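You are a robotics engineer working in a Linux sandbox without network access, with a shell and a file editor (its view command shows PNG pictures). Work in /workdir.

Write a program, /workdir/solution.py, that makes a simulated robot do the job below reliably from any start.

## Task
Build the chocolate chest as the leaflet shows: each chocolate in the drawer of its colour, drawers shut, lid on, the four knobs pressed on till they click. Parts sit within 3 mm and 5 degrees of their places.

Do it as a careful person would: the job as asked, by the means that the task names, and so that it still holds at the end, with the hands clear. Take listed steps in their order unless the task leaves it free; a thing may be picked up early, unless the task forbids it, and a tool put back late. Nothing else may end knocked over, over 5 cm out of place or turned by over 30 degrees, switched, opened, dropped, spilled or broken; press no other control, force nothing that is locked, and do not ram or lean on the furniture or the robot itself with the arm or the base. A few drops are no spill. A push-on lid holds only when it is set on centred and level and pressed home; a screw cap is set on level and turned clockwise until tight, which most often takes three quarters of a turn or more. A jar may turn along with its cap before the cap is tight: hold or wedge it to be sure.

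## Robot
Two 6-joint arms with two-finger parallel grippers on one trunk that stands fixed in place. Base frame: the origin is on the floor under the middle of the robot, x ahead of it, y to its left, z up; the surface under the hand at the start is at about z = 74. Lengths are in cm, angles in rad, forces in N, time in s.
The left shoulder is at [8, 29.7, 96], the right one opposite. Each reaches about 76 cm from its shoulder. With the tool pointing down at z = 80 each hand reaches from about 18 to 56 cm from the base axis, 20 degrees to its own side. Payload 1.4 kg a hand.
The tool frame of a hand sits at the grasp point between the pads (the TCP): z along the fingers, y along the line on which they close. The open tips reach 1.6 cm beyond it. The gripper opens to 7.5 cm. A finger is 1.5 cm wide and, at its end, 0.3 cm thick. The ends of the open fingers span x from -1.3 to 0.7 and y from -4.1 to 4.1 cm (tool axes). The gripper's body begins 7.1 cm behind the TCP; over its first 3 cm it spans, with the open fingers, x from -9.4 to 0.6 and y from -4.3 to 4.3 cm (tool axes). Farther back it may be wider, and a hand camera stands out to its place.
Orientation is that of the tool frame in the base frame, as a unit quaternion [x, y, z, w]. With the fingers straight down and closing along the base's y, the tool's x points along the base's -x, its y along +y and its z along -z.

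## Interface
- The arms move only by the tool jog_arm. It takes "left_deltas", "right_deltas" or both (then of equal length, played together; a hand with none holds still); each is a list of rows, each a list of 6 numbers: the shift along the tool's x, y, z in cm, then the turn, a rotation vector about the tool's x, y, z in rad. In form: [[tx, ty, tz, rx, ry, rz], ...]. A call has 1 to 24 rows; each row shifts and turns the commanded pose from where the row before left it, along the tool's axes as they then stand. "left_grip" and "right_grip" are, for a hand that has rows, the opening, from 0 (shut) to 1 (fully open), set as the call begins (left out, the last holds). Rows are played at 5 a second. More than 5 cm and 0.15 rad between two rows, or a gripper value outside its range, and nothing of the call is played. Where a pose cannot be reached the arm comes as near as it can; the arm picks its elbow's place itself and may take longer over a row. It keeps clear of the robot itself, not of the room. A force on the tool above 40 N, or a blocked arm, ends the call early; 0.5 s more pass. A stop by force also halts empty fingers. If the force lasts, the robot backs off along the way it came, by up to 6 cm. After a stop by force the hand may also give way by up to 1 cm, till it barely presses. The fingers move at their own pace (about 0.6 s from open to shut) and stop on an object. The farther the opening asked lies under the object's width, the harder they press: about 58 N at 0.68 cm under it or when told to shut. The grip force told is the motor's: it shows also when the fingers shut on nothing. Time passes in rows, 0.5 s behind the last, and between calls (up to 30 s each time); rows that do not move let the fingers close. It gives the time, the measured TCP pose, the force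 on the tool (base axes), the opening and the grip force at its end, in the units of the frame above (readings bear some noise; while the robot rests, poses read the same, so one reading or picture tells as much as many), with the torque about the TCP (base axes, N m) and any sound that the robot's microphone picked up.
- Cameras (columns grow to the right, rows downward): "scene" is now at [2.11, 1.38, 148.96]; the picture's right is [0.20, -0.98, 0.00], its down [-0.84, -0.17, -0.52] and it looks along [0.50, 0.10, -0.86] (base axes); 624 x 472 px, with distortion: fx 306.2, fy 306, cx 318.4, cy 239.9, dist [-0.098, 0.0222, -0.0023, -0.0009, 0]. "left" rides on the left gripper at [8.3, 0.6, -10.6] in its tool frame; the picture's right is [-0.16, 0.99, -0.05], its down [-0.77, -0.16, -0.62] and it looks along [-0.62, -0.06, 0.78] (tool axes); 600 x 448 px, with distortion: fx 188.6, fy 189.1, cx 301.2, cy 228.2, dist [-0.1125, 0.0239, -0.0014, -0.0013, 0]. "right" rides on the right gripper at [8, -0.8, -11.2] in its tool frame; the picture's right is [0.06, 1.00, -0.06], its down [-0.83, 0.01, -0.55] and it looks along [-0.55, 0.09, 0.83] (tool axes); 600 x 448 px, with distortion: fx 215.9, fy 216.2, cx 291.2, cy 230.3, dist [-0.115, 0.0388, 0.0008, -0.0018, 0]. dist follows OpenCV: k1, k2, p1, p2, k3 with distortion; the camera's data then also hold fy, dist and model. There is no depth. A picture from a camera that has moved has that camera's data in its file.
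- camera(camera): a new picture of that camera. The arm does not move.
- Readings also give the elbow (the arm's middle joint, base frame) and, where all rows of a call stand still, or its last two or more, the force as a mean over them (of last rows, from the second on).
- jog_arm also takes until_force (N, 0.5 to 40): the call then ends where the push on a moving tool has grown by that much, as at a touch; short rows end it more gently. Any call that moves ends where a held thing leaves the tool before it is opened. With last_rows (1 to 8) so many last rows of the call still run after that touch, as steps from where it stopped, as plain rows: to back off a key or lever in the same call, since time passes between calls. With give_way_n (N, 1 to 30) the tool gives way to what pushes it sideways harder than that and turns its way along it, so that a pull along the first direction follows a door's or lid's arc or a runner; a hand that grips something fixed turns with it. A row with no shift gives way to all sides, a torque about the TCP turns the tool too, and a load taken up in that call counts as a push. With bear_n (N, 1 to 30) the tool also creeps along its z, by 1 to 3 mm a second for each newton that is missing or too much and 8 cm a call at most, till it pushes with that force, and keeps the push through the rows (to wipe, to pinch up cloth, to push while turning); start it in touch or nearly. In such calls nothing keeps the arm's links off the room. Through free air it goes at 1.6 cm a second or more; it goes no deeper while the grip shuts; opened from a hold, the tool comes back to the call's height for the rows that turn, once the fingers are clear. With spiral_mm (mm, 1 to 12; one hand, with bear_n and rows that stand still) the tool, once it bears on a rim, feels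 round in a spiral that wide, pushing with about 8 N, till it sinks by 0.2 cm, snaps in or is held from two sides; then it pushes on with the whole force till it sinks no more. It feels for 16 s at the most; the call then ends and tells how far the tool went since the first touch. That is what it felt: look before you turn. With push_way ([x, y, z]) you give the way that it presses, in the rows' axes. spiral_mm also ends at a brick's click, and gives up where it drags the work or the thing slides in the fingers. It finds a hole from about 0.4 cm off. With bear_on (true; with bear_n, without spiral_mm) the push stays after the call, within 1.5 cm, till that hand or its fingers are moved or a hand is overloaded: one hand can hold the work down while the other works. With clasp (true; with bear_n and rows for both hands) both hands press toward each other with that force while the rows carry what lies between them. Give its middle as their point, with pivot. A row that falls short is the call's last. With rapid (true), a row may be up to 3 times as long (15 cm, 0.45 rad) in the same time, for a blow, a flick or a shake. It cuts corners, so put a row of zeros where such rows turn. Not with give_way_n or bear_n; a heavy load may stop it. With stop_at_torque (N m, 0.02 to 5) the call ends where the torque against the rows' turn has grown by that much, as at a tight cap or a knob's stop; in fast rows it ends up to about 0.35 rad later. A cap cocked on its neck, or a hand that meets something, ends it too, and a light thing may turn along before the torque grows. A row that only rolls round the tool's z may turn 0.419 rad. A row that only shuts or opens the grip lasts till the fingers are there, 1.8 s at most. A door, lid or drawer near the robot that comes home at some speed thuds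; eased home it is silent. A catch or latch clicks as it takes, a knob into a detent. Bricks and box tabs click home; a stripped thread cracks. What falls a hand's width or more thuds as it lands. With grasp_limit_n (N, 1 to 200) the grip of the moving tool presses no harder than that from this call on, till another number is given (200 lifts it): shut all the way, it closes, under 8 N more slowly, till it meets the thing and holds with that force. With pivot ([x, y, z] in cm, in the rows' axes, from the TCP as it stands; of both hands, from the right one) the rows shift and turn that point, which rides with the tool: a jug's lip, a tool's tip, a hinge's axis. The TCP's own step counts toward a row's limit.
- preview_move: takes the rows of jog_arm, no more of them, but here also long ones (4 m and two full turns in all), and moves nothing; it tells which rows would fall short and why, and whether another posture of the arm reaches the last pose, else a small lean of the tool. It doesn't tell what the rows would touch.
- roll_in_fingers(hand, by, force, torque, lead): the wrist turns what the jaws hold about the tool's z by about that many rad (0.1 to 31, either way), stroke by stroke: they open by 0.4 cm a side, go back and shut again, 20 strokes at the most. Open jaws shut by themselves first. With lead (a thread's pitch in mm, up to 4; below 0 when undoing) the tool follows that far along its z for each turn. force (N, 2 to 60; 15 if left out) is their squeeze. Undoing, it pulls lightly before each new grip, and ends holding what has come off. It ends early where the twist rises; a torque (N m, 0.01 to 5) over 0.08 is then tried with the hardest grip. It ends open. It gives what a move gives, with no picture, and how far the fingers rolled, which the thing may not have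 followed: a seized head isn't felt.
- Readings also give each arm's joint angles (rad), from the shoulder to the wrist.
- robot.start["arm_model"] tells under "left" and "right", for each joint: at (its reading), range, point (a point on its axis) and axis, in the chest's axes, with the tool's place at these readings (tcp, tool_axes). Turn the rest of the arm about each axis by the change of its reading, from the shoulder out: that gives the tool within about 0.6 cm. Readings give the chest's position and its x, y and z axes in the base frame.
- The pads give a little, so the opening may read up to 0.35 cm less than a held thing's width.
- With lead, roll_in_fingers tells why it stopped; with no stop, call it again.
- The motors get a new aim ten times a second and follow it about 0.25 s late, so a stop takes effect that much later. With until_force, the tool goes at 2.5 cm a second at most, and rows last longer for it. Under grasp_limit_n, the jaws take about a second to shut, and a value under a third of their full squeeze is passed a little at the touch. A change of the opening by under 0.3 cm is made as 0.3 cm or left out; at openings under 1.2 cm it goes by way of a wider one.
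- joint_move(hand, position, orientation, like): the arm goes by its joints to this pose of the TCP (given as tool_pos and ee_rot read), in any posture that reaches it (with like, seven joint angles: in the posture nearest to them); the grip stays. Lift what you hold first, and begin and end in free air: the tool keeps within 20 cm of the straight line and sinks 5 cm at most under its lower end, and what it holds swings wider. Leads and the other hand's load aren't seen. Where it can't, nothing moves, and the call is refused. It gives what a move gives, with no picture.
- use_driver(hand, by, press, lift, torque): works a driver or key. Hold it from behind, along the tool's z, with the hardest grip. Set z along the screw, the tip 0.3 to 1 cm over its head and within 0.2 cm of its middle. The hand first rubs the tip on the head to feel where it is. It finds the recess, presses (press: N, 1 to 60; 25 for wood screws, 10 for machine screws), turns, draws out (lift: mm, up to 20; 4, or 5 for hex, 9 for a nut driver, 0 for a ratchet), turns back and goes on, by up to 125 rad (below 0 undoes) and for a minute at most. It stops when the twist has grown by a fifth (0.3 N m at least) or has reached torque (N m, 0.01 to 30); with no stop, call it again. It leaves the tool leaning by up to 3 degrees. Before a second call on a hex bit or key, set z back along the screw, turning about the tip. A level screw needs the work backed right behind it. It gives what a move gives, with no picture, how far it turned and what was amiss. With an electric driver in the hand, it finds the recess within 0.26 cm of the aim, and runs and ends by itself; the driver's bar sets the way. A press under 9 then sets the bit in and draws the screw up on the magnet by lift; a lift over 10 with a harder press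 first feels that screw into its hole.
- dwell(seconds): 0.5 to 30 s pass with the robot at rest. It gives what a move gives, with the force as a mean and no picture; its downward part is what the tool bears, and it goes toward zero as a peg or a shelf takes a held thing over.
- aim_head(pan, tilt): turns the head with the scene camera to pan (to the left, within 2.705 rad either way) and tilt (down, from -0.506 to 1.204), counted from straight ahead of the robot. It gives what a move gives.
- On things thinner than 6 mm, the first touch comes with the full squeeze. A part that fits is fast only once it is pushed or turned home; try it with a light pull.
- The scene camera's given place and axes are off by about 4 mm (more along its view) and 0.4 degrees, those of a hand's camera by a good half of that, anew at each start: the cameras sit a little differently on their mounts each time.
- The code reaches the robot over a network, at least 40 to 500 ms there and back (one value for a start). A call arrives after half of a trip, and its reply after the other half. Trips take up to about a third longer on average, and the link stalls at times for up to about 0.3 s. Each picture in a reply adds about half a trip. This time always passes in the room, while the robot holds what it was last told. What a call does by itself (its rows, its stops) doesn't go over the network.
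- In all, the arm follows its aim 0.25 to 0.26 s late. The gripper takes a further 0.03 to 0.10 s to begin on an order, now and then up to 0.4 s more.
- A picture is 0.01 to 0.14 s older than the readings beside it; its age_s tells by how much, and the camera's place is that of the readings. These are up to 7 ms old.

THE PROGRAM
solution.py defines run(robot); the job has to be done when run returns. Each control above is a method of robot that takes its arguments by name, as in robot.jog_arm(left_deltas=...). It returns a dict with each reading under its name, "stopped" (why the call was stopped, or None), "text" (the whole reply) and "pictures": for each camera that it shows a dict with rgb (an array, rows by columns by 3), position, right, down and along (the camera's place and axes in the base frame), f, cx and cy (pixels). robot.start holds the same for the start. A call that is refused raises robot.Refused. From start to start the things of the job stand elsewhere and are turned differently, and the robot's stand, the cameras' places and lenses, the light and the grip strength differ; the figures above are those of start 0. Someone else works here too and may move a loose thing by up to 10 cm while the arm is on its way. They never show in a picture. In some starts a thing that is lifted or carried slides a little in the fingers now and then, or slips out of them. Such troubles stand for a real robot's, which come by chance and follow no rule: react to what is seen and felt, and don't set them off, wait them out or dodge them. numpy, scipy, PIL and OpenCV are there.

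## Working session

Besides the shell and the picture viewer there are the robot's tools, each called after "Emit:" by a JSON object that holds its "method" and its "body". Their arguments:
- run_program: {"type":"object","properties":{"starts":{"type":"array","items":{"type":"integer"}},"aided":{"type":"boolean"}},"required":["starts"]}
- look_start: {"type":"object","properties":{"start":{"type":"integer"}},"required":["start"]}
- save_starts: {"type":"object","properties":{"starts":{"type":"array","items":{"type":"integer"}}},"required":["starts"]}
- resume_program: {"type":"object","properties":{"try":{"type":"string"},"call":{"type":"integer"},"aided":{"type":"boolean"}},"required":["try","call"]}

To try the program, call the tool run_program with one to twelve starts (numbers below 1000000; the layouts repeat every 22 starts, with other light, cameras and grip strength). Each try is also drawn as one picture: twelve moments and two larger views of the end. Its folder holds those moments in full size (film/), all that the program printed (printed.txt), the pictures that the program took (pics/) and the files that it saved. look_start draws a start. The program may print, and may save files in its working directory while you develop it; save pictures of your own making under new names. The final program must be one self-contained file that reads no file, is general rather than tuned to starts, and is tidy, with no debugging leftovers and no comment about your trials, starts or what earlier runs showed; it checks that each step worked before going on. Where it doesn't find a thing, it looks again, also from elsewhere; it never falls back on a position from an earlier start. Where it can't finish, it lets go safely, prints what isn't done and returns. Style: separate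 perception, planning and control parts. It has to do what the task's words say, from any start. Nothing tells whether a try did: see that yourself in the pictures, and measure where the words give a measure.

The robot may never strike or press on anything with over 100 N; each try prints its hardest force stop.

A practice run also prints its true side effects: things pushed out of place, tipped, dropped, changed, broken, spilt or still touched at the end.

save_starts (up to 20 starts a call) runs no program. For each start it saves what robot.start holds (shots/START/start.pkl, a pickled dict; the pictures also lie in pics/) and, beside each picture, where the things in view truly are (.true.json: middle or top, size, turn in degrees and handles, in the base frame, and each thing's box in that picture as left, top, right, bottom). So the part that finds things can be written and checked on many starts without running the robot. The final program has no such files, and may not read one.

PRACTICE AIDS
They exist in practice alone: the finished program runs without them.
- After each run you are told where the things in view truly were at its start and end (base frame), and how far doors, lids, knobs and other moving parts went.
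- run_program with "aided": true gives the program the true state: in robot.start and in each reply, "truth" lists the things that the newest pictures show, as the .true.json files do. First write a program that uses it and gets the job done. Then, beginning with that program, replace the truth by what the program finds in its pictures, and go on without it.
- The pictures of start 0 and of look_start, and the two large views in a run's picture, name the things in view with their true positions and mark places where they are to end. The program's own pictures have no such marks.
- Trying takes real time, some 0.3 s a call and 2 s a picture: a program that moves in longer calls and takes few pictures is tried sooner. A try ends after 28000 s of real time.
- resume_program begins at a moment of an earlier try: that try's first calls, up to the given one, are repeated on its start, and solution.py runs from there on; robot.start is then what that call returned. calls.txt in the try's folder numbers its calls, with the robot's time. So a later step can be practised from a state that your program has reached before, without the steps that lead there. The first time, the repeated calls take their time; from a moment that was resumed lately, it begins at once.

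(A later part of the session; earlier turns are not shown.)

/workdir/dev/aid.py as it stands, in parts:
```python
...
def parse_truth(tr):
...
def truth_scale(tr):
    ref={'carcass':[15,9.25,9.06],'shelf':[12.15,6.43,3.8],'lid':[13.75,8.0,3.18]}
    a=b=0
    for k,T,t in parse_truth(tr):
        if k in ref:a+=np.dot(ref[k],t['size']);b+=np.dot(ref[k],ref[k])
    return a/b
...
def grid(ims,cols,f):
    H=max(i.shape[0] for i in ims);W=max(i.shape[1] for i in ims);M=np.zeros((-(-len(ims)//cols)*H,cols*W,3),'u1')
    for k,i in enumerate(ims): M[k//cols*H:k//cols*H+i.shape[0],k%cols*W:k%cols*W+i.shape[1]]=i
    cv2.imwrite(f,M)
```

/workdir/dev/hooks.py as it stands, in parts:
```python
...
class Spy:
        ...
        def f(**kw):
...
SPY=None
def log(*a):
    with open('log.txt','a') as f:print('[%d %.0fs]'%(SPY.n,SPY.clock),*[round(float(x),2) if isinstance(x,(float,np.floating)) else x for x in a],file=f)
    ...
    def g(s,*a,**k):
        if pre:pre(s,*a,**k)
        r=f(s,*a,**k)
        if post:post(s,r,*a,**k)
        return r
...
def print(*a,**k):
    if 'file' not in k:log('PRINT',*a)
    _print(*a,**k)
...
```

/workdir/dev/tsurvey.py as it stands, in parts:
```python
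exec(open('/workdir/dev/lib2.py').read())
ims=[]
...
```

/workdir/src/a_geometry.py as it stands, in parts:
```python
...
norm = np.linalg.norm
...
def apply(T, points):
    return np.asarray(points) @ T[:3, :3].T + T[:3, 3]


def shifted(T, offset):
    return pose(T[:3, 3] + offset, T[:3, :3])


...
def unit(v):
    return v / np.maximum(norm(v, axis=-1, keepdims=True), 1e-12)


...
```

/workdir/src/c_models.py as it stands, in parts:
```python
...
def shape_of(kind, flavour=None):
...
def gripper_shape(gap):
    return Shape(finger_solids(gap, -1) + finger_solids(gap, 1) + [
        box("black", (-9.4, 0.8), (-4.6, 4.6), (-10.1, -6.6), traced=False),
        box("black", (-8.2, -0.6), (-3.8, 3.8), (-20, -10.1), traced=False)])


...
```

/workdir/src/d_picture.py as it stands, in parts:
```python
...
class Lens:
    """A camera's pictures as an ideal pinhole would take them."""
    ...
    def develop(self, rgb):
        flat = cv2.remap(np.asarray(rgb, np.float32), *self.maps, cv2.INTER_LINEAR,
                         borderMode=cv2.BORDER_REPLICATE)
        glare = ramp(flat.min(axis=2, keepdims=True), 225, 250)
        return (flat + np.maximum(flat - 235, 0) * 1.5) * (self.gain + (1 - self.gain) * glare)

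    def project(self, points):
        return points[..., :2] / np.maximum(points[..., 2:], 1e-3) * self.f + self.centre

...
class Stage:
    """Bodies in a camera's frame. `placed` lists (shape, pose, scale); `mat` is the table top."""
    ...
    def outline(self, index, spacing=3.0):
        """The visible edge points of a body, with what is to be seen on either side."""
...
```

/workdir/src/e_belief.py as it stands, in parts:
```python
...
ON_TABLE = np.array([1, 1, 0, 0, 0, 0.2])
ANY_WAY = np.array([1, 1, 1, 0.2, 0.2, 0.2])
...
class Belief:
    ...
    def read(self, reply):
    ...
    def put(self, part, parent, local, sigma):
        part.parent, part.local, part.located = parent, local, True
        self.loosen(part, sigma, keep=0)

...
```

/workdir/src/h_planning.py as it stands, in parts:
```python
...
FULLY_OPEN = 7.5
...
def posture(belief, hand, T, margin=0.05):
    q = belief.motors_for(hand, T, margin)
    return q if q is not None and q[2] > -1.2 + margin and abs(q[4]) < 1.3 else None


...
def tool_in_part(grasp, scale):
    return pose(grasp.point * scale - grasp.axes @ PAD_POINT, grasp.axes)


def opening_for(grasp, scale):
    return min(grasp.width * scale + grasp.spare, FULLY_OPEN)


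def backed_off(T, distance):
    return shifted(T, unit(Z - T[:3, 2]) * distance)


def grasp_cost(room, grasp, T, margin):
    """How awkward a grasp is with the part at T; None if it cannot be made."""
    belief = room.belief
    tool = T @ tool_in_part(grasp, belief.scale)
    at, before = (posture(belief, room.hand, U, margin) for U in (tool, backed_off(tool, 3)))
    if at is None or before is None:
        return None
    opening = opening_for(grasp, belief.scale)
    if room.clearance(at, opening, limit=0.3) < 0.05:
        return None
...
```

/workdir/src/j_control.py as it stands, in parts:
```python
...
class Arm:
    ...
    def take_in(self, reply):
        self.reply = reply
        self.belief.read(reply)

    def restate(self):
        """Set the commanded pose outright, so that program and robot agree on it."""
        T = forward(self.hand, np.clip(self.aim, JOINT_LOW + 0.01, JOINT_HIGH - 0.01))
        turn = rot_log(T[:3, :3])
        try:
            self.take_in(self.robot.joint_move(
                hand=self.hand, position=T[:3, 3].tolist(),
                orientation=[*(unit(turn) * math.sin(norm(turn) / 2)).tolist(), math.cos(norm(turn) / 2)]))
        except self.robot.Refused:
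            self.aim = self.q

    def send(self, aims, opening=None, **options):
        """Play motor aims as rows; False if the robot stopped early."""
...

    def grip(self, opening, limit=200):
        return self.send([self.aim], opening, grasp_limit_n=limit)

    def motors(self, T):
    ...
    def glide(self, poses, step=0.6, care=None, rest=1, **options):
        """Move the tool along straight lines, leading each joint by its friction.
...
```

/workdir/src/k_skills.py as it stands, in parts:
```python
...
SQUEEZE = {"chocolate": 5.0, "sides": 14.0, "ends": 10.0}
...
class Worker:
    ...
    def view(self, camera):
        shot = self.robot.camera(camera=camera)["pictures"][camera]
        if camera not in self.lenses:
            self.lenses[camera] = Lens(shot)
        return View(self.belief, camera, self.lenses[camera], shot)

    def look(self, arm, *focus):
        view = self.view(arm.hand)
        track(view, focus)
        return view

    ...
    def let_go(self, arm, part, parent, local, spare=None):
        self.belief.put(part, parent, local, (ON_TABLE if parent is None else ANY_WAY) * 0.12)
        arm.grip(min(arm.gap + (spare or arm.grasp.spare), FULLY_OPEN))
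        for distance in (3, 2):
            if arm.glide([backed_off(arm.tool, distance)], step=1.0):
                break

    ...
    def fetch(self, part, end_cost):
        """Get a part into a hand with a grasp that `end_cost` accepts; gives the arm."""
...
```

```bash
cd /workdir && cat src/k_skills.py src/m_job.py dev/hooks.py dev/x1.py dev/aid.py dev/lib2.py tools/build.sh tools/mont.py
```

```text
# =============================================================================
# Skills: looking, picking up and setting down
# =============================================================================

SQUEEZE = {"chocolate": 5.0, "sides": 14.0, "ends": 10.0}
OVERVIEW = dict(pan=0.25, tilt=0.95)


class Trouble(Exception):
    """A step did not work out; it may be tried again."""


class Worker:
    def __init__(self, robot):
        self.robot, self.belief = robot, Belief(robot.start)
        self.lenses = {hand: Lens(robot.start["pictures"][hand]) for hand in HANDS}
        self.arms = {hand: Arm(robot, self.belief, hand) for hand in HANDS}
        add = self.belief.add_part
        self.carcass, self.lid, self.shelf = add("carcass"), add("lid"), add("shelf")
        self.drawers = {flavour: add("drawer", flavour) for flavour in FLAVOURS}
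        self.divider, self.stand = add("divider"), add("stand")
        self.chocolates = {flavour: add("chocolate", flavour) for flavour in FLAVOURS}
        self.knobs = [add("knob") for _ in BAYS]
        self.table, self.home, self.calibrated, self.failed_grasps = None, None, set(), []

    # Looking

    def view(self, camera):
        shot = self.robot.camera(camera=camera)["pictures"][camera]
        if camera not in self.lenses:
            self.lenses[camera] = Lens(shot)
        return View(self.belief, camera, self.lenses[camera], shot)

    def look(self, arm, *focus):
        view = self.view(arm.hand)
        track(view, focus)
        return view

    def search(self, view):
        """Look in a view for all parts whose place is not known."""
        for part in self.belief.parts:
            if part.located or part is self.stand:
                continue
            if part is self.divider and not self.stand.located:
                if find(view, part, self.table, height=STAND_FLOOR):
                    self.place_stand()
            else:
                find(view, part, self.table)

    def place_stand(self):
        T = self.divider.local
        self.belief.put(self.stand, None, pose(T[:3, 3] * (1, 1, 0), rot_z(yaw_of(T))), np.zeros(6))

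    def survey(self):
        view = self.view("scene")
        if self.table is None:
            self.table = table_outline(view)
        loose = [part for part in self.belief.located() if part.parent is None]
        track(view, loose)
        for part in loose:
            if view.denies(part) and view.fits[part].shown > 0.8:
                part.located = False
        self.search(view)
        return view

    def locate(self, part):
        """Look for a part till it is found: from the head, then from the hands."""
        if part.located:
            return
        self.park()
        self.survey()
        for x, y in ((55, 10), (55, 35), (35, 45), (30, 15), (35, -15), (55, -15)):
            if part.located:
                return
            arm = self.use("left" if y > 0 else "right")
            q = plan_view(self.belief, arm.hand, np.array([x, y, self.belief.table]), 28)
            if q is not None and arm.travel(q):
                self.search(self.look(arm))
        if not part.located:
            raise Trouble(f"the {part.name} is not to be seen")

    def park(self, hands=HANDS):
        for hand in hands:
            if abs(self.arms[hand].q - PARKED[hand]).max() > 0.1:
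                self.arms[hand].travel(PARKED[hand])

    def use(self, hand):
        self.park([other(hand)])
        if hand not in self.calibrated:
            self.calibrated.add(hand)
            self.calibrate(self.arms[hand])
        return self.arms[hand]

    def calibrate(self, arm):
        """Look at the large parts from unlike postures, which shows the arm's own errors."""
        belief, seen = self.belief, []
        track_fingers(self.view(arm.hand))
        targets = sorted((part for part in belief.located() if part.shape.radius > 4), key=lambda part: (
            norm(belief.pose(part)[:2, 3] - (42, ARM_BASE[arm.hand][1] / 2)) - 4 * part.shape.radius))
        for distance, room_needed in ((30, 7), (26, 5), (22, 3.5), (20, 3), (20, 3)):
            for part in targets:
                middle = apply(belief.pose(part), Z * part.shape.high[2] * 0.8)
                q = plan_view(belief, arm.hand, middle, distance, seen, room_needed)
                if q is not None:
                    seen.append(q)
                    arm.travel(q, FULLY_OPEN)
                    track_fingers(self.look(arm))
                    break

    def inspect(self, part, distance=18, along=None, unlike=()):
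        """A close look at a part, with the nearer hand."""
        middle = apply(self.belief.pose(part), part.shape.middle)
        arm = self.use("left" if middle[1] > -8 else "right")
        q = plan_view(self.belief, arm.hand, middle, distance, unlike, 1.5, along)
        if q is not None:
            arm.travel(q, FULLY_OPEN)
        return self.look(arm, part)

    # Handling

    def pick(self, part, hand, grasp):
        belief, arm = self.belief, self.use(hand)
        planned, opening = belief.pose(part), opening_for(grasp, belief.scale)
        for distance in (7, 2.5):
            target = belief.pose(part) @ tool_in_part(grasp, belief.scale)
            q = posture(belief, hand, backed_off(target, distance), 0.01)
            if q is None:
                continue
            arm.travel(q, opening)
            if self.look(arm, part).denies(part):
                part.located = False
                raise Trouble(f"the {part.name} is not where it was")
            if (np.array(separation(planned, belief.pose(part))) > (1.5, 0.25)).any():
                raise Trouble(f"the {part.name} lies otherwise than planned for")
        if part is self.divider and part.local[2, 3] > STAND_FLOOR / 2 and part.parent is None:
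            self.place_stand()
        target = belief.pose(part) @ tool_in_part(grasp, belief.scale)
        if separation(arm.tool, target)[0] > 5 or not (
                arm.trim(target, tool_gauge(target, 0.1)) or arm.miss(target, tool_gauge(target, 0.25)) < 1):
            self.failed_grasps.append((hand, grasp))
            raise Trouble(f"the hand does not get to the {part.name}")
        arm.grip(0, SQUEEZE.get(part.kind, SQUEEZE.get(grasp.style, 200)))
        self.take_hold(arm, part, grasp)
        lifts = [shifted(arm.tool, Z * height) for height in (2.5, 1.8, 1.0)]
        arm.glide([T for T in lifts if arm.motors(T) is not None][:1] or [arm.tool], step=0.8)
        self.check_hold(arm, part, self.look(arm, part))

    def take_hold(self, arm, part, grasp):
        """The pads centre the part and lay its faces flat against them."""
        belief = self.belief
        belief.attach(part, arm.hand)
        belief.loosen(part, (0.06, 0.3, 0.06, 0.08, 0.02, 0.08))
        lever, closing = part.local[:3, :3] @ grasp.point * belief.scale, part.local[:3, :3] @ grasp.axes[:, 1]
        J = np.array([[*Y, *np.cross(lever, Y)], [0, 0, 0, *X], [0, 0, 0, *Z]])
        error = np.r_[PAD_MIDDLE - part.local[1, 3] - lever[1], np.cross(closing, Y)[::2]]
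        information = np.diag(np.array([0.04, 0.025, 0.025]) ** -2)
        belief.update(belief.columns(part, J), information, information @ error)
        arm.grasp = grasp

    def check_hold(self, arm, part, view):
        if arm.gap < arm.grasp.width * self.belief.scale - 0.7 and part is not self.lid or view.denies(part):
            part.located, part.parent = False, None
            arm.grip(opening_for(arm.grasp, self.belief.scale))
            raise Trouble(f"the {part.name} is not in the hand")

    def let_go(self, arm, part, parent, local, spare=None):
        self.belief.put(part, parent, local, (ON_TABLE if parent is None else ANY_WAY) * 0.12)
        arm.grip(min(arm.gap + (spare or arm.grasp.spare), FULLY_OPEN))
        for distance in (3, 2):
            if arm.glide([backed_off(arm.tool, distance)], step=1.0):
                break

    def set_down(self, arm, part, T):
        belief = self.belief
        for height in (2.0, 1.2, 0.6):
            q = posture(belief, arm.hand, shifted(T, Z * height) @ inv(part.local), 0.01)
            if q is not None:
                arm.travel(q)
                break
        self.check_hold(arm, part, self.look(arm, part))
        above = shifted(T, Z * 0.4) @ inv(part.local)
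        arm.trim(above, gauge(above, apply(T, part.shape.boxes[0]), np.eye(3), (0.3, 0.3, 0.12)))
        arm.glide([shifted(above, -Z * 0.55)], step=0.3)
        now = belief.pose(part)
        self.let_go(arm, part, None, pose((*now[:2, 3], T[2, 3] - belief.table),
                                          rot_z(yaw_of(now @ inv(T))) @ T[:3, :3]))
        if self.look(arm, part).denies(part):
            part.located = False

    def stations(self, part):
        belief = self.belief
        zone = work_zone(self.home, belief.scale)[:0 if part is self.carcass else None]
        yaws = np.arange(12) * math.pi / 6
        return [(pose((*spot, belief.table), rot_z(yaw)), cost)
                for spot, cost in free_spots(belief, part, self.table, zone) for yaw in yaws]

    def fetch(self, part, end_cost):
        """Get a part into a hand with a grasp that `end_cost` accepts; gives the arm."""
        for _ in range(5):
            self.locate(part)
            if part.kind == "drawer" and part.facing < FACING_SURE:
                self.inspect(part, along=self.belief.pose(part)[:3, 1])
            leg = plan_transfer(self.belief, part, end_cost, self.stations(part), self.failed_grasps)
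            if leg is None:
                raise Trouble(f"no way to grasp the {part.name}")
            hand, grasp, station = leg
            self.pick(part, hand, grasp)
            if station is None:
                return self.arms[hand]
            self.set_down(self.arms[hand], part, station)
        raise Trouble(f"the {part.name} does not come to hand")

    def move(self, part, places):
        """Move a part over the table to one of some places (pose, cost)."""
        rooms = {(hand, i): Room(self.belief, hand, {part: T}, False)
                 for hand in HANDS for i, (T, _) in enumerate(places)}

        def best_place(hand, grasp):
            for i, (T, toll) in enumerate(places):
                cost = grasp_cost(rooms[hand, i], grasp, T, 0.1)
                if cost is not None:
                    return cost + toll, T
            return None, None

        arm = self.fetch(part, lambda hand, grasp: best_place(hand, grasp)[0])
        self.set_down(arm, part, best_place(arm.hand, arm.grasp)[1])


# =============================================================================
# The job
# =============================================================================

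class Builder(Worker):
    def prepare(self):
        for hand in HANDS:
            self.arms[hand].sweep([PARKED[hand]])
        self.robot.aim_head(**OVERVIEW)
        votes = read_leaflet(self.survey())
        self.order = max(votes, key=votes.get)
        self.use("left")

    def bring_home(self):
        self.locate(self.carcass)
        if self.home is None:
            self.home = plan_home(self.belief, self.carcass, self.table)
        self.home[2, 3] = self.belief.table
        for part in in_the_way(self.belief, self.carcass, self.home):
            self.move(part, self.stations(part))
        if (np.array(separation(self.belief.pose(self.carcass), self.home)) > (2.5, 0.15)).any():
            self.move(self.carcass, [(self.home, 0)])

    def attempt(self, step, *args, tries=4):
        for _ in range(tries):
            try:
                return step(*args)
            except Trouble as trouble:
                print(trouble)
        raise Trouble("giving up")

import pickle,os,time,sys,traceback
class Spy:
    def __init__(s,robot):s.r=robot;s.start=robot.start;s.Refused=robot.Refused;s.n=0;s.clock=robot.start.get('clock',0);s.truth=None
    def __getattr__(s,k):
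        if k.startswith('__'):raise AttributeError(k)
        def f(**kw):
            s.n+=1
            try:r=getattr(s.r,k)(**kw)
            except s.Refused as e:log('REFUSED',k,e);raise
            s.clock=r.get('clock',s.clock);s.truth=r.get('truth',s.truth)
            if r.get('stopped'):log('STOP',r['stopped'][:150])
            extra=[l for l in r['text'].split('\n') if l and not l.startswith(('clock','left','right','chest','head'))]
            if extra and k!='camera' and not r.get('stopped'):log('TEXT',' | '.join(extra)[:260])
            return r
        return f
SPY=None
def log(*a):
    with open('log.txt','a') as f:print('[%d %.0fs]'%(SPY.n,SPY.clock),*[round(float(x),2) if isinstance(x,(float,np.floating)) else x for x in a],file=f)
def mm(T):return (untwist(T)*([10]*3+[57.3]*3)).round(1)
_track=track
def track(view,focus=(),**kw):
    B=view.belief;C0=view.camera()[0];before={p:p.local.copy() for p in focus}
    _track(view,focus,**kw)
    if view.name!='scene':
        log('look',view.name[0],mm(inv(C0)@view.camera()[0]),sum(f.good for f in view.fits.values()),*['| %s %s'%(p.name,'%d %.2f %.2f %.2f %s'%(f.good,f.support,f.fill,f.shown,mm(inv(before[p])@p.local)) if (f:=view.fits.get(p)) else 'unseen') for p in focus])
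    os.makedirs('ov',exist_ok=True)
    placed=view.bodies()
    pickle.dump((view.name,view.lens.gain,view.told,inv(view.camera()[0])@pose(Z*(B.table+MAT)),B.arms[view.name].gap if view.name!='scene' else 0,
        [((k.kind,k.flavour) if isinstance(k,Part) else k,T,s,view.confirms(k),k in view.fits,k in focus) for k,(sh,T,s) in placed.items() if isinstance(k,Part) or k==view.name]),open('ov/%03d.pkl'%SPY.n,'wb'))
def wrap_method(cls,name,pre=None,post=None):
    f=getattr(cls,name)
    def g(s,*a,**k):
        if pre:pre(s,*a,**k)
        r=f(s,*a,**k)
        if post:post(s,r,*a,**k)
        return r
    g.__name__=name;setattr(cls,name,g)
wrap_method(Worker,'pick',lambda s,p,h,g:log('PICK',p.name,h,g.style,g.point,g.pitch,'at',s.belief.pose(p)[:2,3].round(),round(math.degrees(yaw_of(s.belief.pose(p))))))
wrap_method(Worker,'take_hold',lambda s,a,p,g:log('gap',a.gap,'of',g.width*s.belief.scale,a.reply[a.hand+'_grasp_force'],'force',a.force))
wrap_method(Worker,'set_down',lambda s,a,p,T:log('SETDOWN',p.name,T[:2,3].round(),round(math.degrees(yaw_of(T)))))
wrap_method(Worker,'survey',None,lambda s,r:log('SURVEY missing',[p.name for p in s.belief.parts if not p.located]))
_print=print
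def print(*a,**k):
    if 'file' not in k:log('PRINT',*a)
    _print(*a,**k)
def checkpoint(job,name):
    for a in job.arms.values():a.robot=None
    job.robot=None;job.arms['left'].robot=SPY;job.arms['left'].send([job.arms['left'].aim]);job.arms['left'].robot=None
    class P(pickle.Pickler):
        def persistent_id(s,o):
            return o.__name__ if isinstance(o,type) and globals().get(o.__name__) is o and o.__module__==Part.__module__ else None
    f='/workdir/ck/%.1f_%.2f.pkl'%(SPY.clock,job.arms['left'].reply['left_tool_pos'][0]);P(open(f,'wb')).dump((job,name,SPY.n))
    job.robot=SPY
    for a in job.arms.values():a.robot=SPY
    log('CHECKPOINT',name);_print('ck',name,SPY.n)
def restore(robot):
    import glob
    class U(pickle.Unpickler):
        def persistent_load(s,n):return globals()[n]
    key=lambda f:(lambda c,x:abs(c-robot.start['clock'])+5*abs(x-robot.start['left_tool_pos'][0]))(*map(float,os.path.basename(f)[:-4].split('_')))
    f=min(sorted(glob.glob('/workdir/ck/*.pkl'),key=os.path.getmtime)[::-1],key=key);job,name,SPY.n=U(open(f,'rb')).load();log('RESTORED',f,name,key(f))
    job.robot=SPY
    for a in job.arms.values():a.robot=SPY
    for p in job.belief.parts:p.shape=shape_of(p.kind,p.flavour)
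    return job,name
def run(robot):
    global SPY
    SPY=Spy(robot);t0=time.process_time()
    job,name=restore(robot) if robot.start.get('clock',0)>1 else (Builder(SPY),None)
    try:experiment(job,name)
    except Exception:
        log(traceback.format_exc());_print(traceback.format_exc()[-700:])
    _print('cpu %.0f calls %d'%(time.process_time()-t0,SPY.n))
def experiment(job,name):
    job.prepare();log(job.order,job.belief.scale,job.belief.table)
    job.attempt(job.bring_home)
    log('home err',mm(inv(job.home)@job.belief.pose(job.carcass)))
    checkpoint(job,'home')
    def ok(hand,g):
        if hand=='left' and g.style=='faces' and g.pitch>=30:return grasp_cost(Room(job.belief,hand,{job.divider:None},False),g,job.home@job.belief.scaled(SEATS['divider']),0.1)
    job.attempt(job.fetch,job.divider,ok)
    checkpoint(job,'divider held')
np.set_printoptions(precision=2,suppress=True,linewidth=200)
def parse_truth(tr):
    out=[]
    for t in tr:
        n=t['name'];w=n.split()
        k={'chest carcass':'carcass','gold divider':'divider','white shelf insert':'shelf','gold bow lid':'lid','gold drawer knob':'knob'}.get(n)
        if 'paper drawer' in n:k=w[0]+' drawer'
        if 'foil chocolate' in n:k=w[0]+' chocolate'
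        if not k:continue
        T=pose([*t['centre'][:2],t['foot_top_z'][0]],rot_z(rad(t['yaw'])))
        if 'drawer' in k:T=T@pose([0,0.25,0])
        out.append((k,T,t))
    return out
def truth_scale(tr):
    ref={'carcass':[15,9.25,9.06],'shelf':[12.15,6.43,3.8],'lid':[13.75,8.0,3.18]}
    a=b=0
    for k,T,t in parse_truth(tr):
        if k in ref:a+=np.dot(ref[k],t['size']);b+=np.dot(ref[k],ref[k])
    return a/b
def overlay(view,zoom=2,focus=None,size=None):
    v=cv2.resize(np.clip(view.image[...,::-1],0,255).astype('u1'),None,fx=zoom,fy=zoom,interpolation=cv2.INTER_CUBIC)
    placed=view.bodies();st=view.stage(list(placed.values()));c=view.lens.centre
    for i,k in enumerate(placed):
        if isinstance(k,tuple):continue
        o=st.outline(i,5/zoom+1)
        if k is focus and len(o.pixels):c=o.pixels.mean(0)
        col=(255,255,0) if view.confirms(k) else (0,0,255) if k in view.fits else (0,255,255)
        for u in o.pixels:
            u=np.round((u+.5)*zoom-.5).astype(int);v[u[1]:u[1]+1+(zoom>2),u[0]:u[0]+1+(zoom>2)]=col
    if size:
        x0,y0=(np.clip(c-size/2,0,np.array(view.lens.size)-size)*zoom).astype(int);v=v[y0:y0+int(size*zoom),x0:x0+int(size*zoom)]
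    return np.ascontiguousarray(v[::-1,::-1] if view.name!='scene' else v)
def grid(ims,cols,f):
    H=max(i.shape[0] for i in ims);W=max(i.shape[1] for i in ims);M=np.zeros((-(-len(ims)//cols)*H,cols*W,3),'u1')
    for k,i in enumerate(ims): M[k//cols*H:k//cols*H+i.shape[0],k%cols*W:k%cols*W+i.shape[1]]=i
    cv2.imwrite(f,M)
import os
os.environ['OPENBLAS_NUM_THREADS']='1'
import pickle,glob,json,time,sys
for f in sorted(glob.glob('/workdir/src/*.py')): exec(compile(open(f).read(),f,'exec'))
exec(compile(open('/workdir/dev/aid.py').read(),'/workdir/dev/aid.py','exec'))
#!/bin/sh
cd /workdir; mkdir -p ck
if [ -n "$1" ]; then (echo 'import os;os.environ["OPENBLAS_NUM_THREADS"]="1"'; cat src/*.py dev/aid.py dev/hooks.py dev/$1.py) > solution.py; else cat src/*.py > solution.py; fi
python3 -m py_compile solution.py && wc -l solution.py
import sys,cv2,numpy as np,os
# mont.py out cols scale [rot] files...
out,cols,s=sys.argv[1],int(sys.argv[2]),float(sys.argv[3]); fs=sys.argv[4:]
crop=None
if ',' in fs[0]: crop=list(map(int,fs[0].split(','))); fs=fs[1:]
ims=[]
for f in fs:
    im=cv2.imread(f)
    if crop: im=im[crop[1]:crop[3],crop[0]:crop[2]]
    if ('left' in f or 'right' in f): im=im[::-1,::-1]
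    im=cv2.resize(im,None,fx=s,fy=s,interpolation=cv2.INTER_CUBIC if s>1 else cv2.INTER_AREA)
    cv2.putText(im,os.path.basename(f)[:-4],(3,14),0,0.5,(0,255,255),1); ims.append(im)
H=max(i.shape[0] for i in ims);W=max(i.shape[1] for i in ims)
rows=-(-len(ims)//cols); M=np.zeros((rows*H,cols*W,3),np.uint8)
for k,i in enumerate(ims): M[k//cols*H:k//cols*H+i.shape[0],k%cols*W:k%cols*W+i.shape[1]]=i
cv2.imwrite(out,M)
```

```bash
cd /workdir && cat runs/010_start0/pics/096_left.json; echo; sed -n 78,90p runs/010_start0/calls.txt | cut -c1-200
cat > tools/ov.py <<'E'
# ov.py RUN zoom size cols calls...   -> /tmp/ov.png
exec(open('/workdir/dev/lib2.py').read())
run=glob.glob('/workdir/runs/%s*'%sys.argv[1])[0];zoom=float(sys.argv[2]);size=int(sys.argv[3]);cols=int(sys.argv[4])
ims=[]
js={f:json.load(open(f)) for f in sorted(glob.glob(run+'/pics/*.json'))}
for c in sys.argv[5:]:
    raw=c.endswith('r');c=int(c.rstrip('r'))
    d=pickle.load(open(run+'/ov/%03d.pkl'%c,'rb'));cam,gain,told,mat,gap,items=d[:6]
    cands=[f for f in js if cam in os.path.basename(f) and norm(np.array(js[f]['position'])-told[:3,3])<0.05]
    if len(d)>6:f=min(cands,key=lambda f:abs(int(cv2.imread(f[:-4]+'png').sum(dtype='i8'))-d[6]))
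    else:f=min(cands,key=lambda f:abs(int(os.path.basename(f)[:3])-c*1.2))
    shot=dict(js[f]);shot['rgb']=cv2.imread(f[:-4]+'png')[...,::-1];shot.setdefault('f',shot.get('fx'))
    L=Lens(shot);L.gain=gain;img=L.develop(shot['rgb'])
    v=cv2.resize(np.clip(img[...,::-1],0,255).astype('u1'),None,fx=zoom,fy=zoom,interpolation=cv2.INTER_CUBIC)
    placed=[(gripper_shape(round(max(gap,0)*50)/50) if isinstance(k,str) else shape_of(*k),T,s) for k,T,s,*_ in items]
    cen=L.centre;best=1e9
    if placed:
        st=Stage(L,placed,mat)
        for i,(k,T,s,good,fitted,foc) in enumerate(items):
            o=st.outline(i,5/zoom+1)
            if foc and placed[i][0].radius<best:best=placed[i][0].radius;cen=L.project(apply(T,placed[i][0].middle))
            col=(255,255,0) if good else (0,0,255) if fitted else (0,255,255)
            if not raw:
              for u in o.pixels:
                u=np.round((u+.5)*zoom-.5).astype(int);v[u[1]:u[1]+1+(zoom>2),u[0]:u[0]+1+(zoom>2)]=col
    if size:
        x0,y0=(np.clip(cen-size/2,0,np.array(L.size)-size)*zoom).astype(int);v=v[y0:y0+int(size*zoom),x0:x0+int(size*zoom)]
    v=np.ascontiguousarray(v[::-1,::-1] if cam!='scene' else v);cv2.putText(v,'%d %s'%(c,os.path.basename(f)[:-5]),(3,14),0,0.5,(0,255,255),1);ims.append(v)
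grid(ims,cols,'/tmp/ov.png')
E
python3 tools/ov.py 010 1.6 280 3 79 81 88 88r 93 95
```

```text
{"position": [48.84, 50.13, 87.42], "right": [0.2277, 0.97, 0.0855], "down": [0.2229, -0.1375, 0.9651], "along": [0.9478, -0.2007, -0.2475], "f": 188.6, "cx": 301.2, "cy": 228.2, "fy": 189.1, "dist": [-0.1125, 0.0239, -0.0014, -0.0013, 0], "model": "radial", "age_s": 0.086}
78 138.9 s jog_arm
79 139.1 s camera
80 140.8 s jog_arm
81 140.9 s camera
82 142.8 s jog_arm
83 143.9 s jog_arm
84 145.0 s jog_arm
85 146.1 s jog_arm
86 147.8 s jog_arm
87 151.0 s jog_arm
88 151.1 s camera
89 152.5 s jog_arm
90 157.0 s jog_arm
```

View /tmp/ov.png

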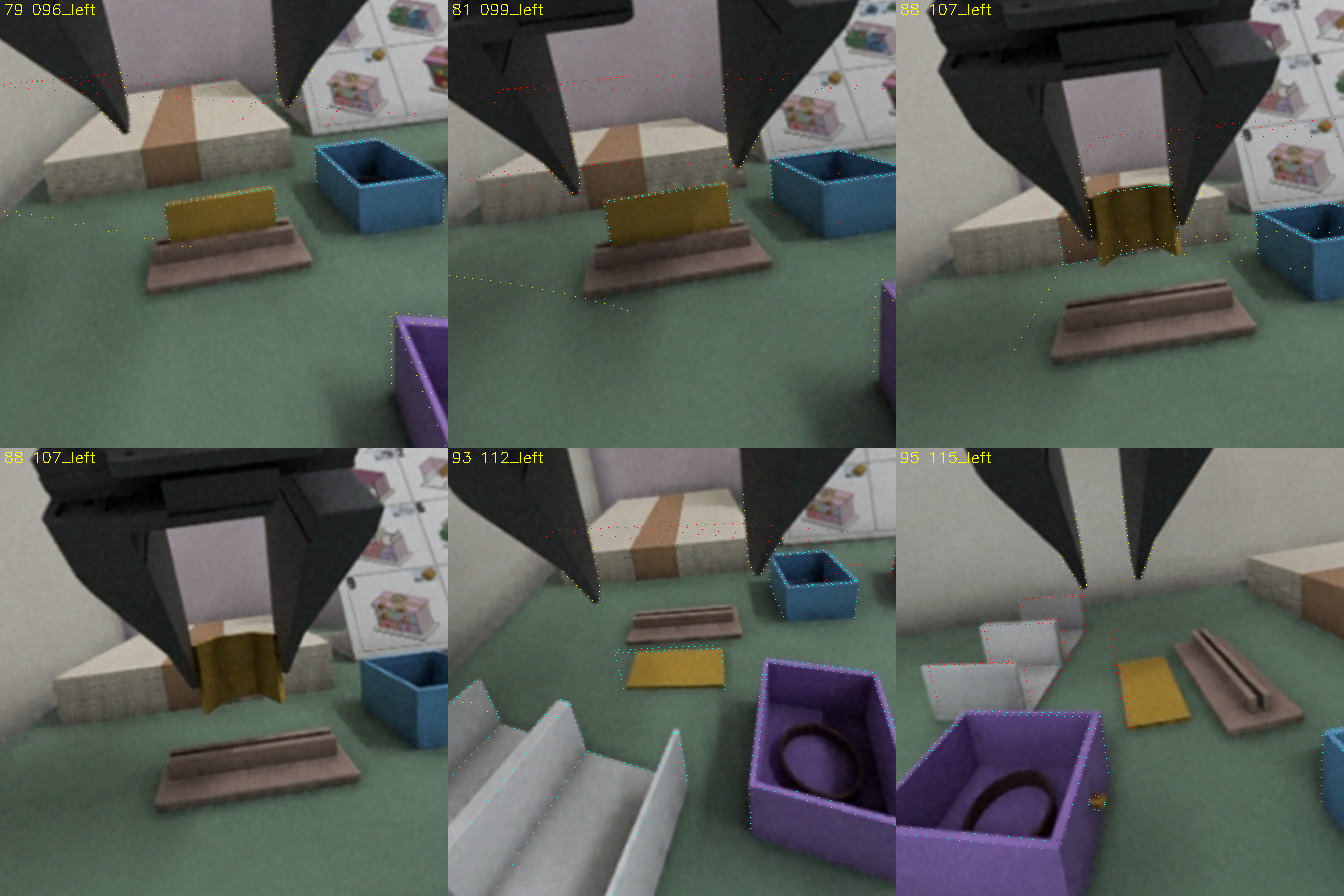

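```bash
cd /workdir && sed -i 's/"ends": 10.0/"ends": 1.5/' src/k_skills.py && python3 - <<'E'
import re
s=open('dev/hooks.py').read()
s=s.replace("if isinstance(k,Part) or k==view.name]),open","if isinstance(k,Part) or k==view.name],SPY.sum),open")
s=s.replace("            if r.get('stopped'):log","            if k=='camera':s.sum=int(np.asarray(r['pictures'][kw['camera']]['rgb']).sum(dtype='i8'))\n            if r.get('stopped'):log")
open('dev/hooks.py','w').write(s)
E
cat > dev/x2.py <<'E'
def experiment(job,name):
    def ok(hand,g):
        if hand=='left' and g.style=='ends':return 0
    arm=job.fetch(job.divider,ok)
    for f in (1.5,2,2.5,3,3.5,4,5,6,7,8,9):
        arm.grip(0,f);arm.take_in(job.robot.dwell(seconds=4));log(f,arm.gap,arm.reply['left_grasp_force'])
        if arm.gap<6:break
    job.look(arm,job.divider)
E
tools/build.sh x2
```

```text
2129 solution.py
```

Emit:
{"method": "resume_program", "body": {"try": "010_start0", "call": 75}}

```text
start 0: the program ran to its end; ended at 212 s after 36 calls; force stops 0; side effects: chest divider is still touched; picture: runs/011_start0/film.png
truly, at the start (base frame, cm): chest carcass middle [50.6, 8.3, 78.6], turned 124.0 degrees; gold divider middle [64.2, 48.1, 76.4], turned -6.0 degrees; white shelf insert middle [51.2, 55.6, 75.9], turned -113.0 degrees; gold bow lid middle [52.1, -21.5, 75.6], turned 166.0 degrees; red paper drawer middle [64.4, 26.1, 75.7], turned -115.0 degrees; red foil chocolate middle [63.4, -7.0, 75.2], turned -81.0 degrees; purple paper drawer middle [51.9, 42.6, 75.7], turned 68.0 degrees; purple foil chocolate middle [58.6, 21.2, 75.2], turned -68.0 degrees; green paper drawer middle [49.4, 22.2, 75.7], turned -105.0 degrees; green foil chocolate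 middle [31.7, 33.2, 75.2], turned 94.0 degrees; blue paper drawer middle [66.4, 36.7, 75.7], turned 83.0 degrees; blue foil chocolate middle [63.3, 7.7, 75.2], turned 151.0 degrees; gold drawer knob middle [38.7, 13.2, 75.0], turned 74.0 degrees; gold drawer knob middle [69.9, 19.5, 75.0], turned -83.0 degrees; gold drawer knob middle [51.7, 28.5, 75.0], turned -90.0 degrees; gold drawer knob middle [31.8, -1.9, 75.0], turned -34.0 degrees
truly, at the end (base frame, cm): chest carcass middle [34.3, -0.2, 78.6], turned -136.0 degrees; gold divider middle [65.1, 48.2, 79.5], turned -6.0 degrees; white shelf insert middle [51.2, 55.6, 75.9], turned -113.0 degrees; gold bow lid middle [52.1, -21.5, 75.6], turned 166.0 degrees; red paper drawer middle [64.4, 26.1, 75.7], turned -115.0 degrees; red foil chocolate middle [63.4, -7.0, 75.2], turned -81.0 degrees; purple paper drawer middle [51.9, 42.6, 75.7], turned 68.0 degrees; purple foil chocolate middle [58.6, 21.2, 75.2], turned -68.0 degrees; green paper drawer middle [49.4, 22.2, 75.7], turned -105.0 degrees; green foil chocolate middle [31.7, 33.2, 75.2], turned 94.0 degrees; blue paper drawer middle [66.4, 36.7, 75.7], turned 83.0 degrees; blue foil chocolate middle [63.3, 7.7, 75.2], turned 151.0 degrees; gold drawer knob middle [38.7, 13.2, 75.0], turned 74.0 degrees; gold drawer knob middle [69.9, 19.5, 75.0], turned -83.0 degrees; gold drawer knob middle [51.7, 28.5, 75.0], turned -90.0 degrees; gold drawer knob middle [37.8, 22.0, 75.0], turned -34.0 degrees
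cpu 1 calls 111
```

```bash
cd /workdir && cat runs/011_start0/log.txt | cut -c1-200; tail -32 runs/011_start0/calls.txt | head -14; python3 tools/ov.py 011 2 220 3 $(ls runs/011_start0/ov | sed 's/.pkl//' | tail -3)
```

```text
[75 130s] RESTORED /workdir/ck/130.3_36.72.pkl home 0.05
[75 130s] PICK divider left ends [0.  0.  2.4] 42 at [64. 48.] 174
[79 139s] look l [ 0.5  0.   0.8 -0.1  0.4 -0.3] 5 | divider 1 0.96 0.95 0.78 [-0.8 -1.4 -0.3 -0.5  0.3  0.1]
[81 141s] look l [ 0.2  1.2  1.4 -0.1  0.2  0.2] 5 | divider 1 0.77 1.00 0.66 [ 0.1  0.1 -0.1 -0.2 -0.1  0. ]
[86 148s] gap 6.53 of 6.4 5.9 force [-0.45 -0.25  0.39]
[88 150s] look l [ 0.5 -0.5  0.2  0.   0.4 -0. ] 3 | divider 1 0.94 0.98 1.00 [-0.  -0.8  0.6 -1.9 -0.  -0.2]
[90 156s] 1.5 6.51 4.3
[92 161s] 2 6.51 4.3
[94 167s] 2.5 6.51 3.7
[96 172s] 3 6.51 4.2
[98 178s] 3.5 6.51 3.7
[100 183s] 4 6.51 3.5
[102 189s] 5 6.51 3.5
[104 194s] 6 6.51 3.8
[106 200s] 7 6.51 3.6
[108 206s] 8 6.51 4.0
[110 212s] 9 5.48 3.9
[111 212s] look l [ 0.7  0.4  0.2 -0.1  0.3  0.1] 3 | divider 1 0.61 0.90 0.93 [ 0.2 -0.1  0.1 -0.2 -0.3  0. ]
80 140.6 s jog_arm
81 140.7 s camera
82 142.4 s jog_arm
83 143.5 s jog_arm
84 144.6 s jog_arm
85 145.7 s jog_arm
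86 147.9 s jog_arm
87 149.6 s jog_arm
88 149.7 s camera
89 150.8 s jog_arm
90 155.5 s dwell
91 156.4 s jog_arm
92 161.0 s dwell
93 161.9 s jog_arm
```

View /tmp/ov.png

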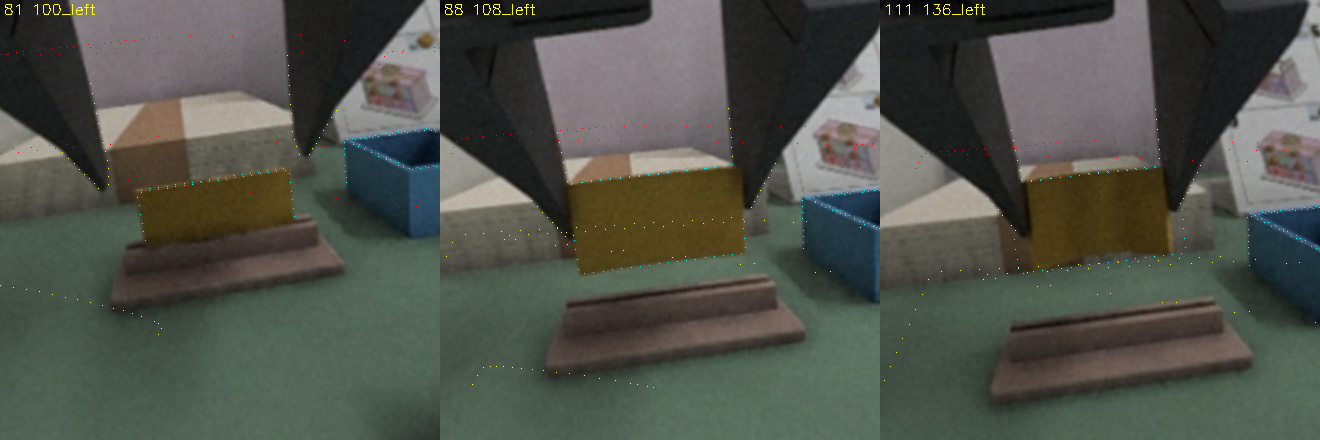

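```bash
cd /workdir && python3 - <<'E'
import re
def sub(f,a,b,n=1):
    s=open(f).read();assert a in s,(f,a);open(f,'w').write(s.replace(a,b) if n==0 else s.replace(a,b,n))
sub('src/k_skills.py','SQUEEZE = {"chocolate": 5.0, "sides": 14.0, "ends": 1.5}','SQUEEZE = {"chocolate": 1.5, "sides": 6.0, "ends": 1.0}')
sub('src/j_control.py','''    def grip(self, opening, limit=200):
        return self.send([self.aim], opening, grasp_limit_n=limit)
''','''    def shut(self, squeeze):
        return self.send([self.aim], 0, grasp_limit_n=squeeze)

    def open(self, opening):
        return self.send([self.aim], min(opening, FULLY_OPEN))
''')
sub('src/k_skills.py','arm.grip(0, SQUEEZE','arm.shut(SQUEEZE')
sub('src/k_skills.py','arm.grip(opening_for','arm.open(opening_for')
sub('src/k_skills.py','''    def let_go(self, arm, part, parent, local, spare=None):
        self.belief.put(part, parent, local, (ON_TABLE if parent is None else ANY_WAY) * 0.12)
        arm.grip(min(arm.gap + (spare or arm.grasp.spare), FULLY_OPEN))
        for distance in (3, 2):
            if arm.glide([backed_off(arm.tool, distance)], step=1.0):
                break
''','''    def let_go(self, arm, part, parent, local, spare=None, way=None):
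        self.belief.put(part, parent, local, (ON_TABLE if parent is None else ANY_WAY) * 0.12)
        arm.open(arm.gap + (spare or arm.grasp.spare))
        for distance in (3, 2):
            if arm.glide([backed_off(arm.tool, distance, way)], step=1.0):
                break
''')
sub('src/k_skills.py','''        information = np.diag(np.array([0.04, 0.025, 0.025]) ** -2)
''','''        flat = 0.025 if grasp.style in ("round", "ends") else 0.005
        information = np.diag(np.array([0.04, flat, flat]) ** -2)
''')
sub('src/h_planning.py','''def opening_for(grasp, scale):
    return min(grasp.width * scale + grasp.spare, FULLY_OPEN)


def backed_off(T, distance):
    return shifted(T, unit(Z - T[:3, 2]) * distance)


def grasp_cost(room, grasp, T, margin):
    """How awkward a grasp is with the part at T; None if it cannot be made."""
    belief = room.belief
    tool = T @ tool_in_part(grasp, belief.scale)
    at, before = (posture(belief, room.hand, U, margin) for U in (tool, backed_off(tool, 3)))
    if at is None or before is None:
        return None
    opening = opening_for(grasp, belief.scale)
''','''def opening_for(grasp, scale, spare=None):
    return min(grasp.width * scale + (spare or grasp.spare), FULLY_OPEN)


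def backed_off(T, distance, way=None):
    return shifted(T, unit(Z - T[:3, 2] if way is None else way) * distance)


def grasp_cost(room, grasp, T, margin, spare=None, way=None):
    """How awkward a grasp is with the part at T; None if it cannot be made.

    The jaws stand `spare` wider than the part, and the hand comes and goes along `way`.
    """
    belief = room.belief
    tool = T @ tool_in_part(grasp, belief.scale)
    at, before = (posture(belief, room.hand, U, margin) for U in (tool, backed_off(tool, 3, way)))
    if at is None or before is None:
        return None
    opening = opening_for(grasp, belief.scale, spare)
''')
E
cat > tools/sub.py <<'E'
def sub(f,a,b,n=1):
    import glob
    f=glob.glob('/workdir/src/%s*'%f)[0] if '/' not in f else f
    s=open(f).read();assert a in s,(f,a[:80]);open(f,'w').write(s.replace(a,b) if n==0 else s.replace(a,b,n))
def between(f,a,b,new):
    import glob
    f=glob.glob('/workdir/src/%s*'%f)[0] if '/' not in f else f
    s=open(f).read();i=s.index(a);j=s.index(b,i+1) if b else len(s);open(f,'w').write(s[:i]+new+s[j:])
E
python3 - <<'E'
exec(open('/workdir/dev/lib2.py').read())
for s in range(22):
    tr=[]
    for f in glob.glob('/workdir/shots/%d/pics/*scene*.true.json'%s): tr=json.load(open(f))
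    if isinstance(tr,dict): tr=tr.get('things',tr)
    for k,T,t in parse_truth(tr):
        if k=='divider':
            d=T[:2,3]-(6,30);print(s,T[:2,3].round(),t['yaw'],'r %.0f perp %.0f'%(norm(d),abs(d@T[:2,0])),t['size'],'%.3f'%truth_scale(tr))
E
```

```text
0 [64. 48.] -6.0 r 61 perp 56 [0.3, 6.5, 3.5] 0.997
1 [56. 41.] 0.0 r 52 perp 50 [0.3, 6.7, 3.6] 1.035
2 [46. 62.] 13.0 r 51 perp 46 [0.3, 6.1, 3.3] 0.939
3 [50. 61.] 8.0 r 54 perp 48 [0.3, 6.0, 3.2] 0.921
4 [65. 43.] -14.0 r 60 perp 54 [0.3, 6.8, 3.6] 1.047
5 [59. 48.] -5.0 r 56 perp 51 [0.3, 5.9, 3.2] 0.915
6 [59. 32.] -7.0 r 53 perp 52 [0.3, 6.6, 3.6] 1.027
7 [56. 45.] 6.0 r 52 perp 51 [0.3, 6.5, 3.5] 1.002
8 [55. 37.] -2.0 r 50 perp 49 [0.3, 6.0, 3.2] 0.929
9 [44. 60.] 12.0 r 49 perp 44 [0.3, 5.9, 3.2] 0.915
10 [52. 55.] 5.0 r 52 perp 48 [0.3, 6.7, 3.6] 1.035
11 [62. 40.] -5.0 r 57 perp 55 [0.3, 6.7, 3.6] 1.035
12 [48. 52.] 13.0 r 47 perp 46 [0.3, 5.9, 3.2] 0.919
13 [45. 60.] 8.0 r 49 perp 43 [0.3, 6.0, 3.2] 0.929
14 [45. 55.] 12.0 r 46 perp 43 [0.3, 6.2, 3.3] 0.952
15 [66. 36.] -15.0 r 61 perp 57 [0.3, 6.1, 3.3] 0.940
16 [58. 38.] -1.0 r 52 perp 52 [0.3, 6.4, 3.4] 0.991
17 [54. 60.] 5.0 r 56 perp 50 [0.3, 5.9, 3.2] 0.919
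18 [49. 55.] 3.0 r 50 perp 45 [0.3, 6.8, 3.6] 1.047
19 [55. 47.] 8.0 r 52 perp 51 [0.3, 6.5, 3.5] 1.005
20 [60. 48.] -9.0 r 57 perp 50 [0.3, 5.9, 3.2] 0.918
21 [56. 47.] -4.0 r 53 perp 49 [0.3, 6.0, 3.2] 0.921
```

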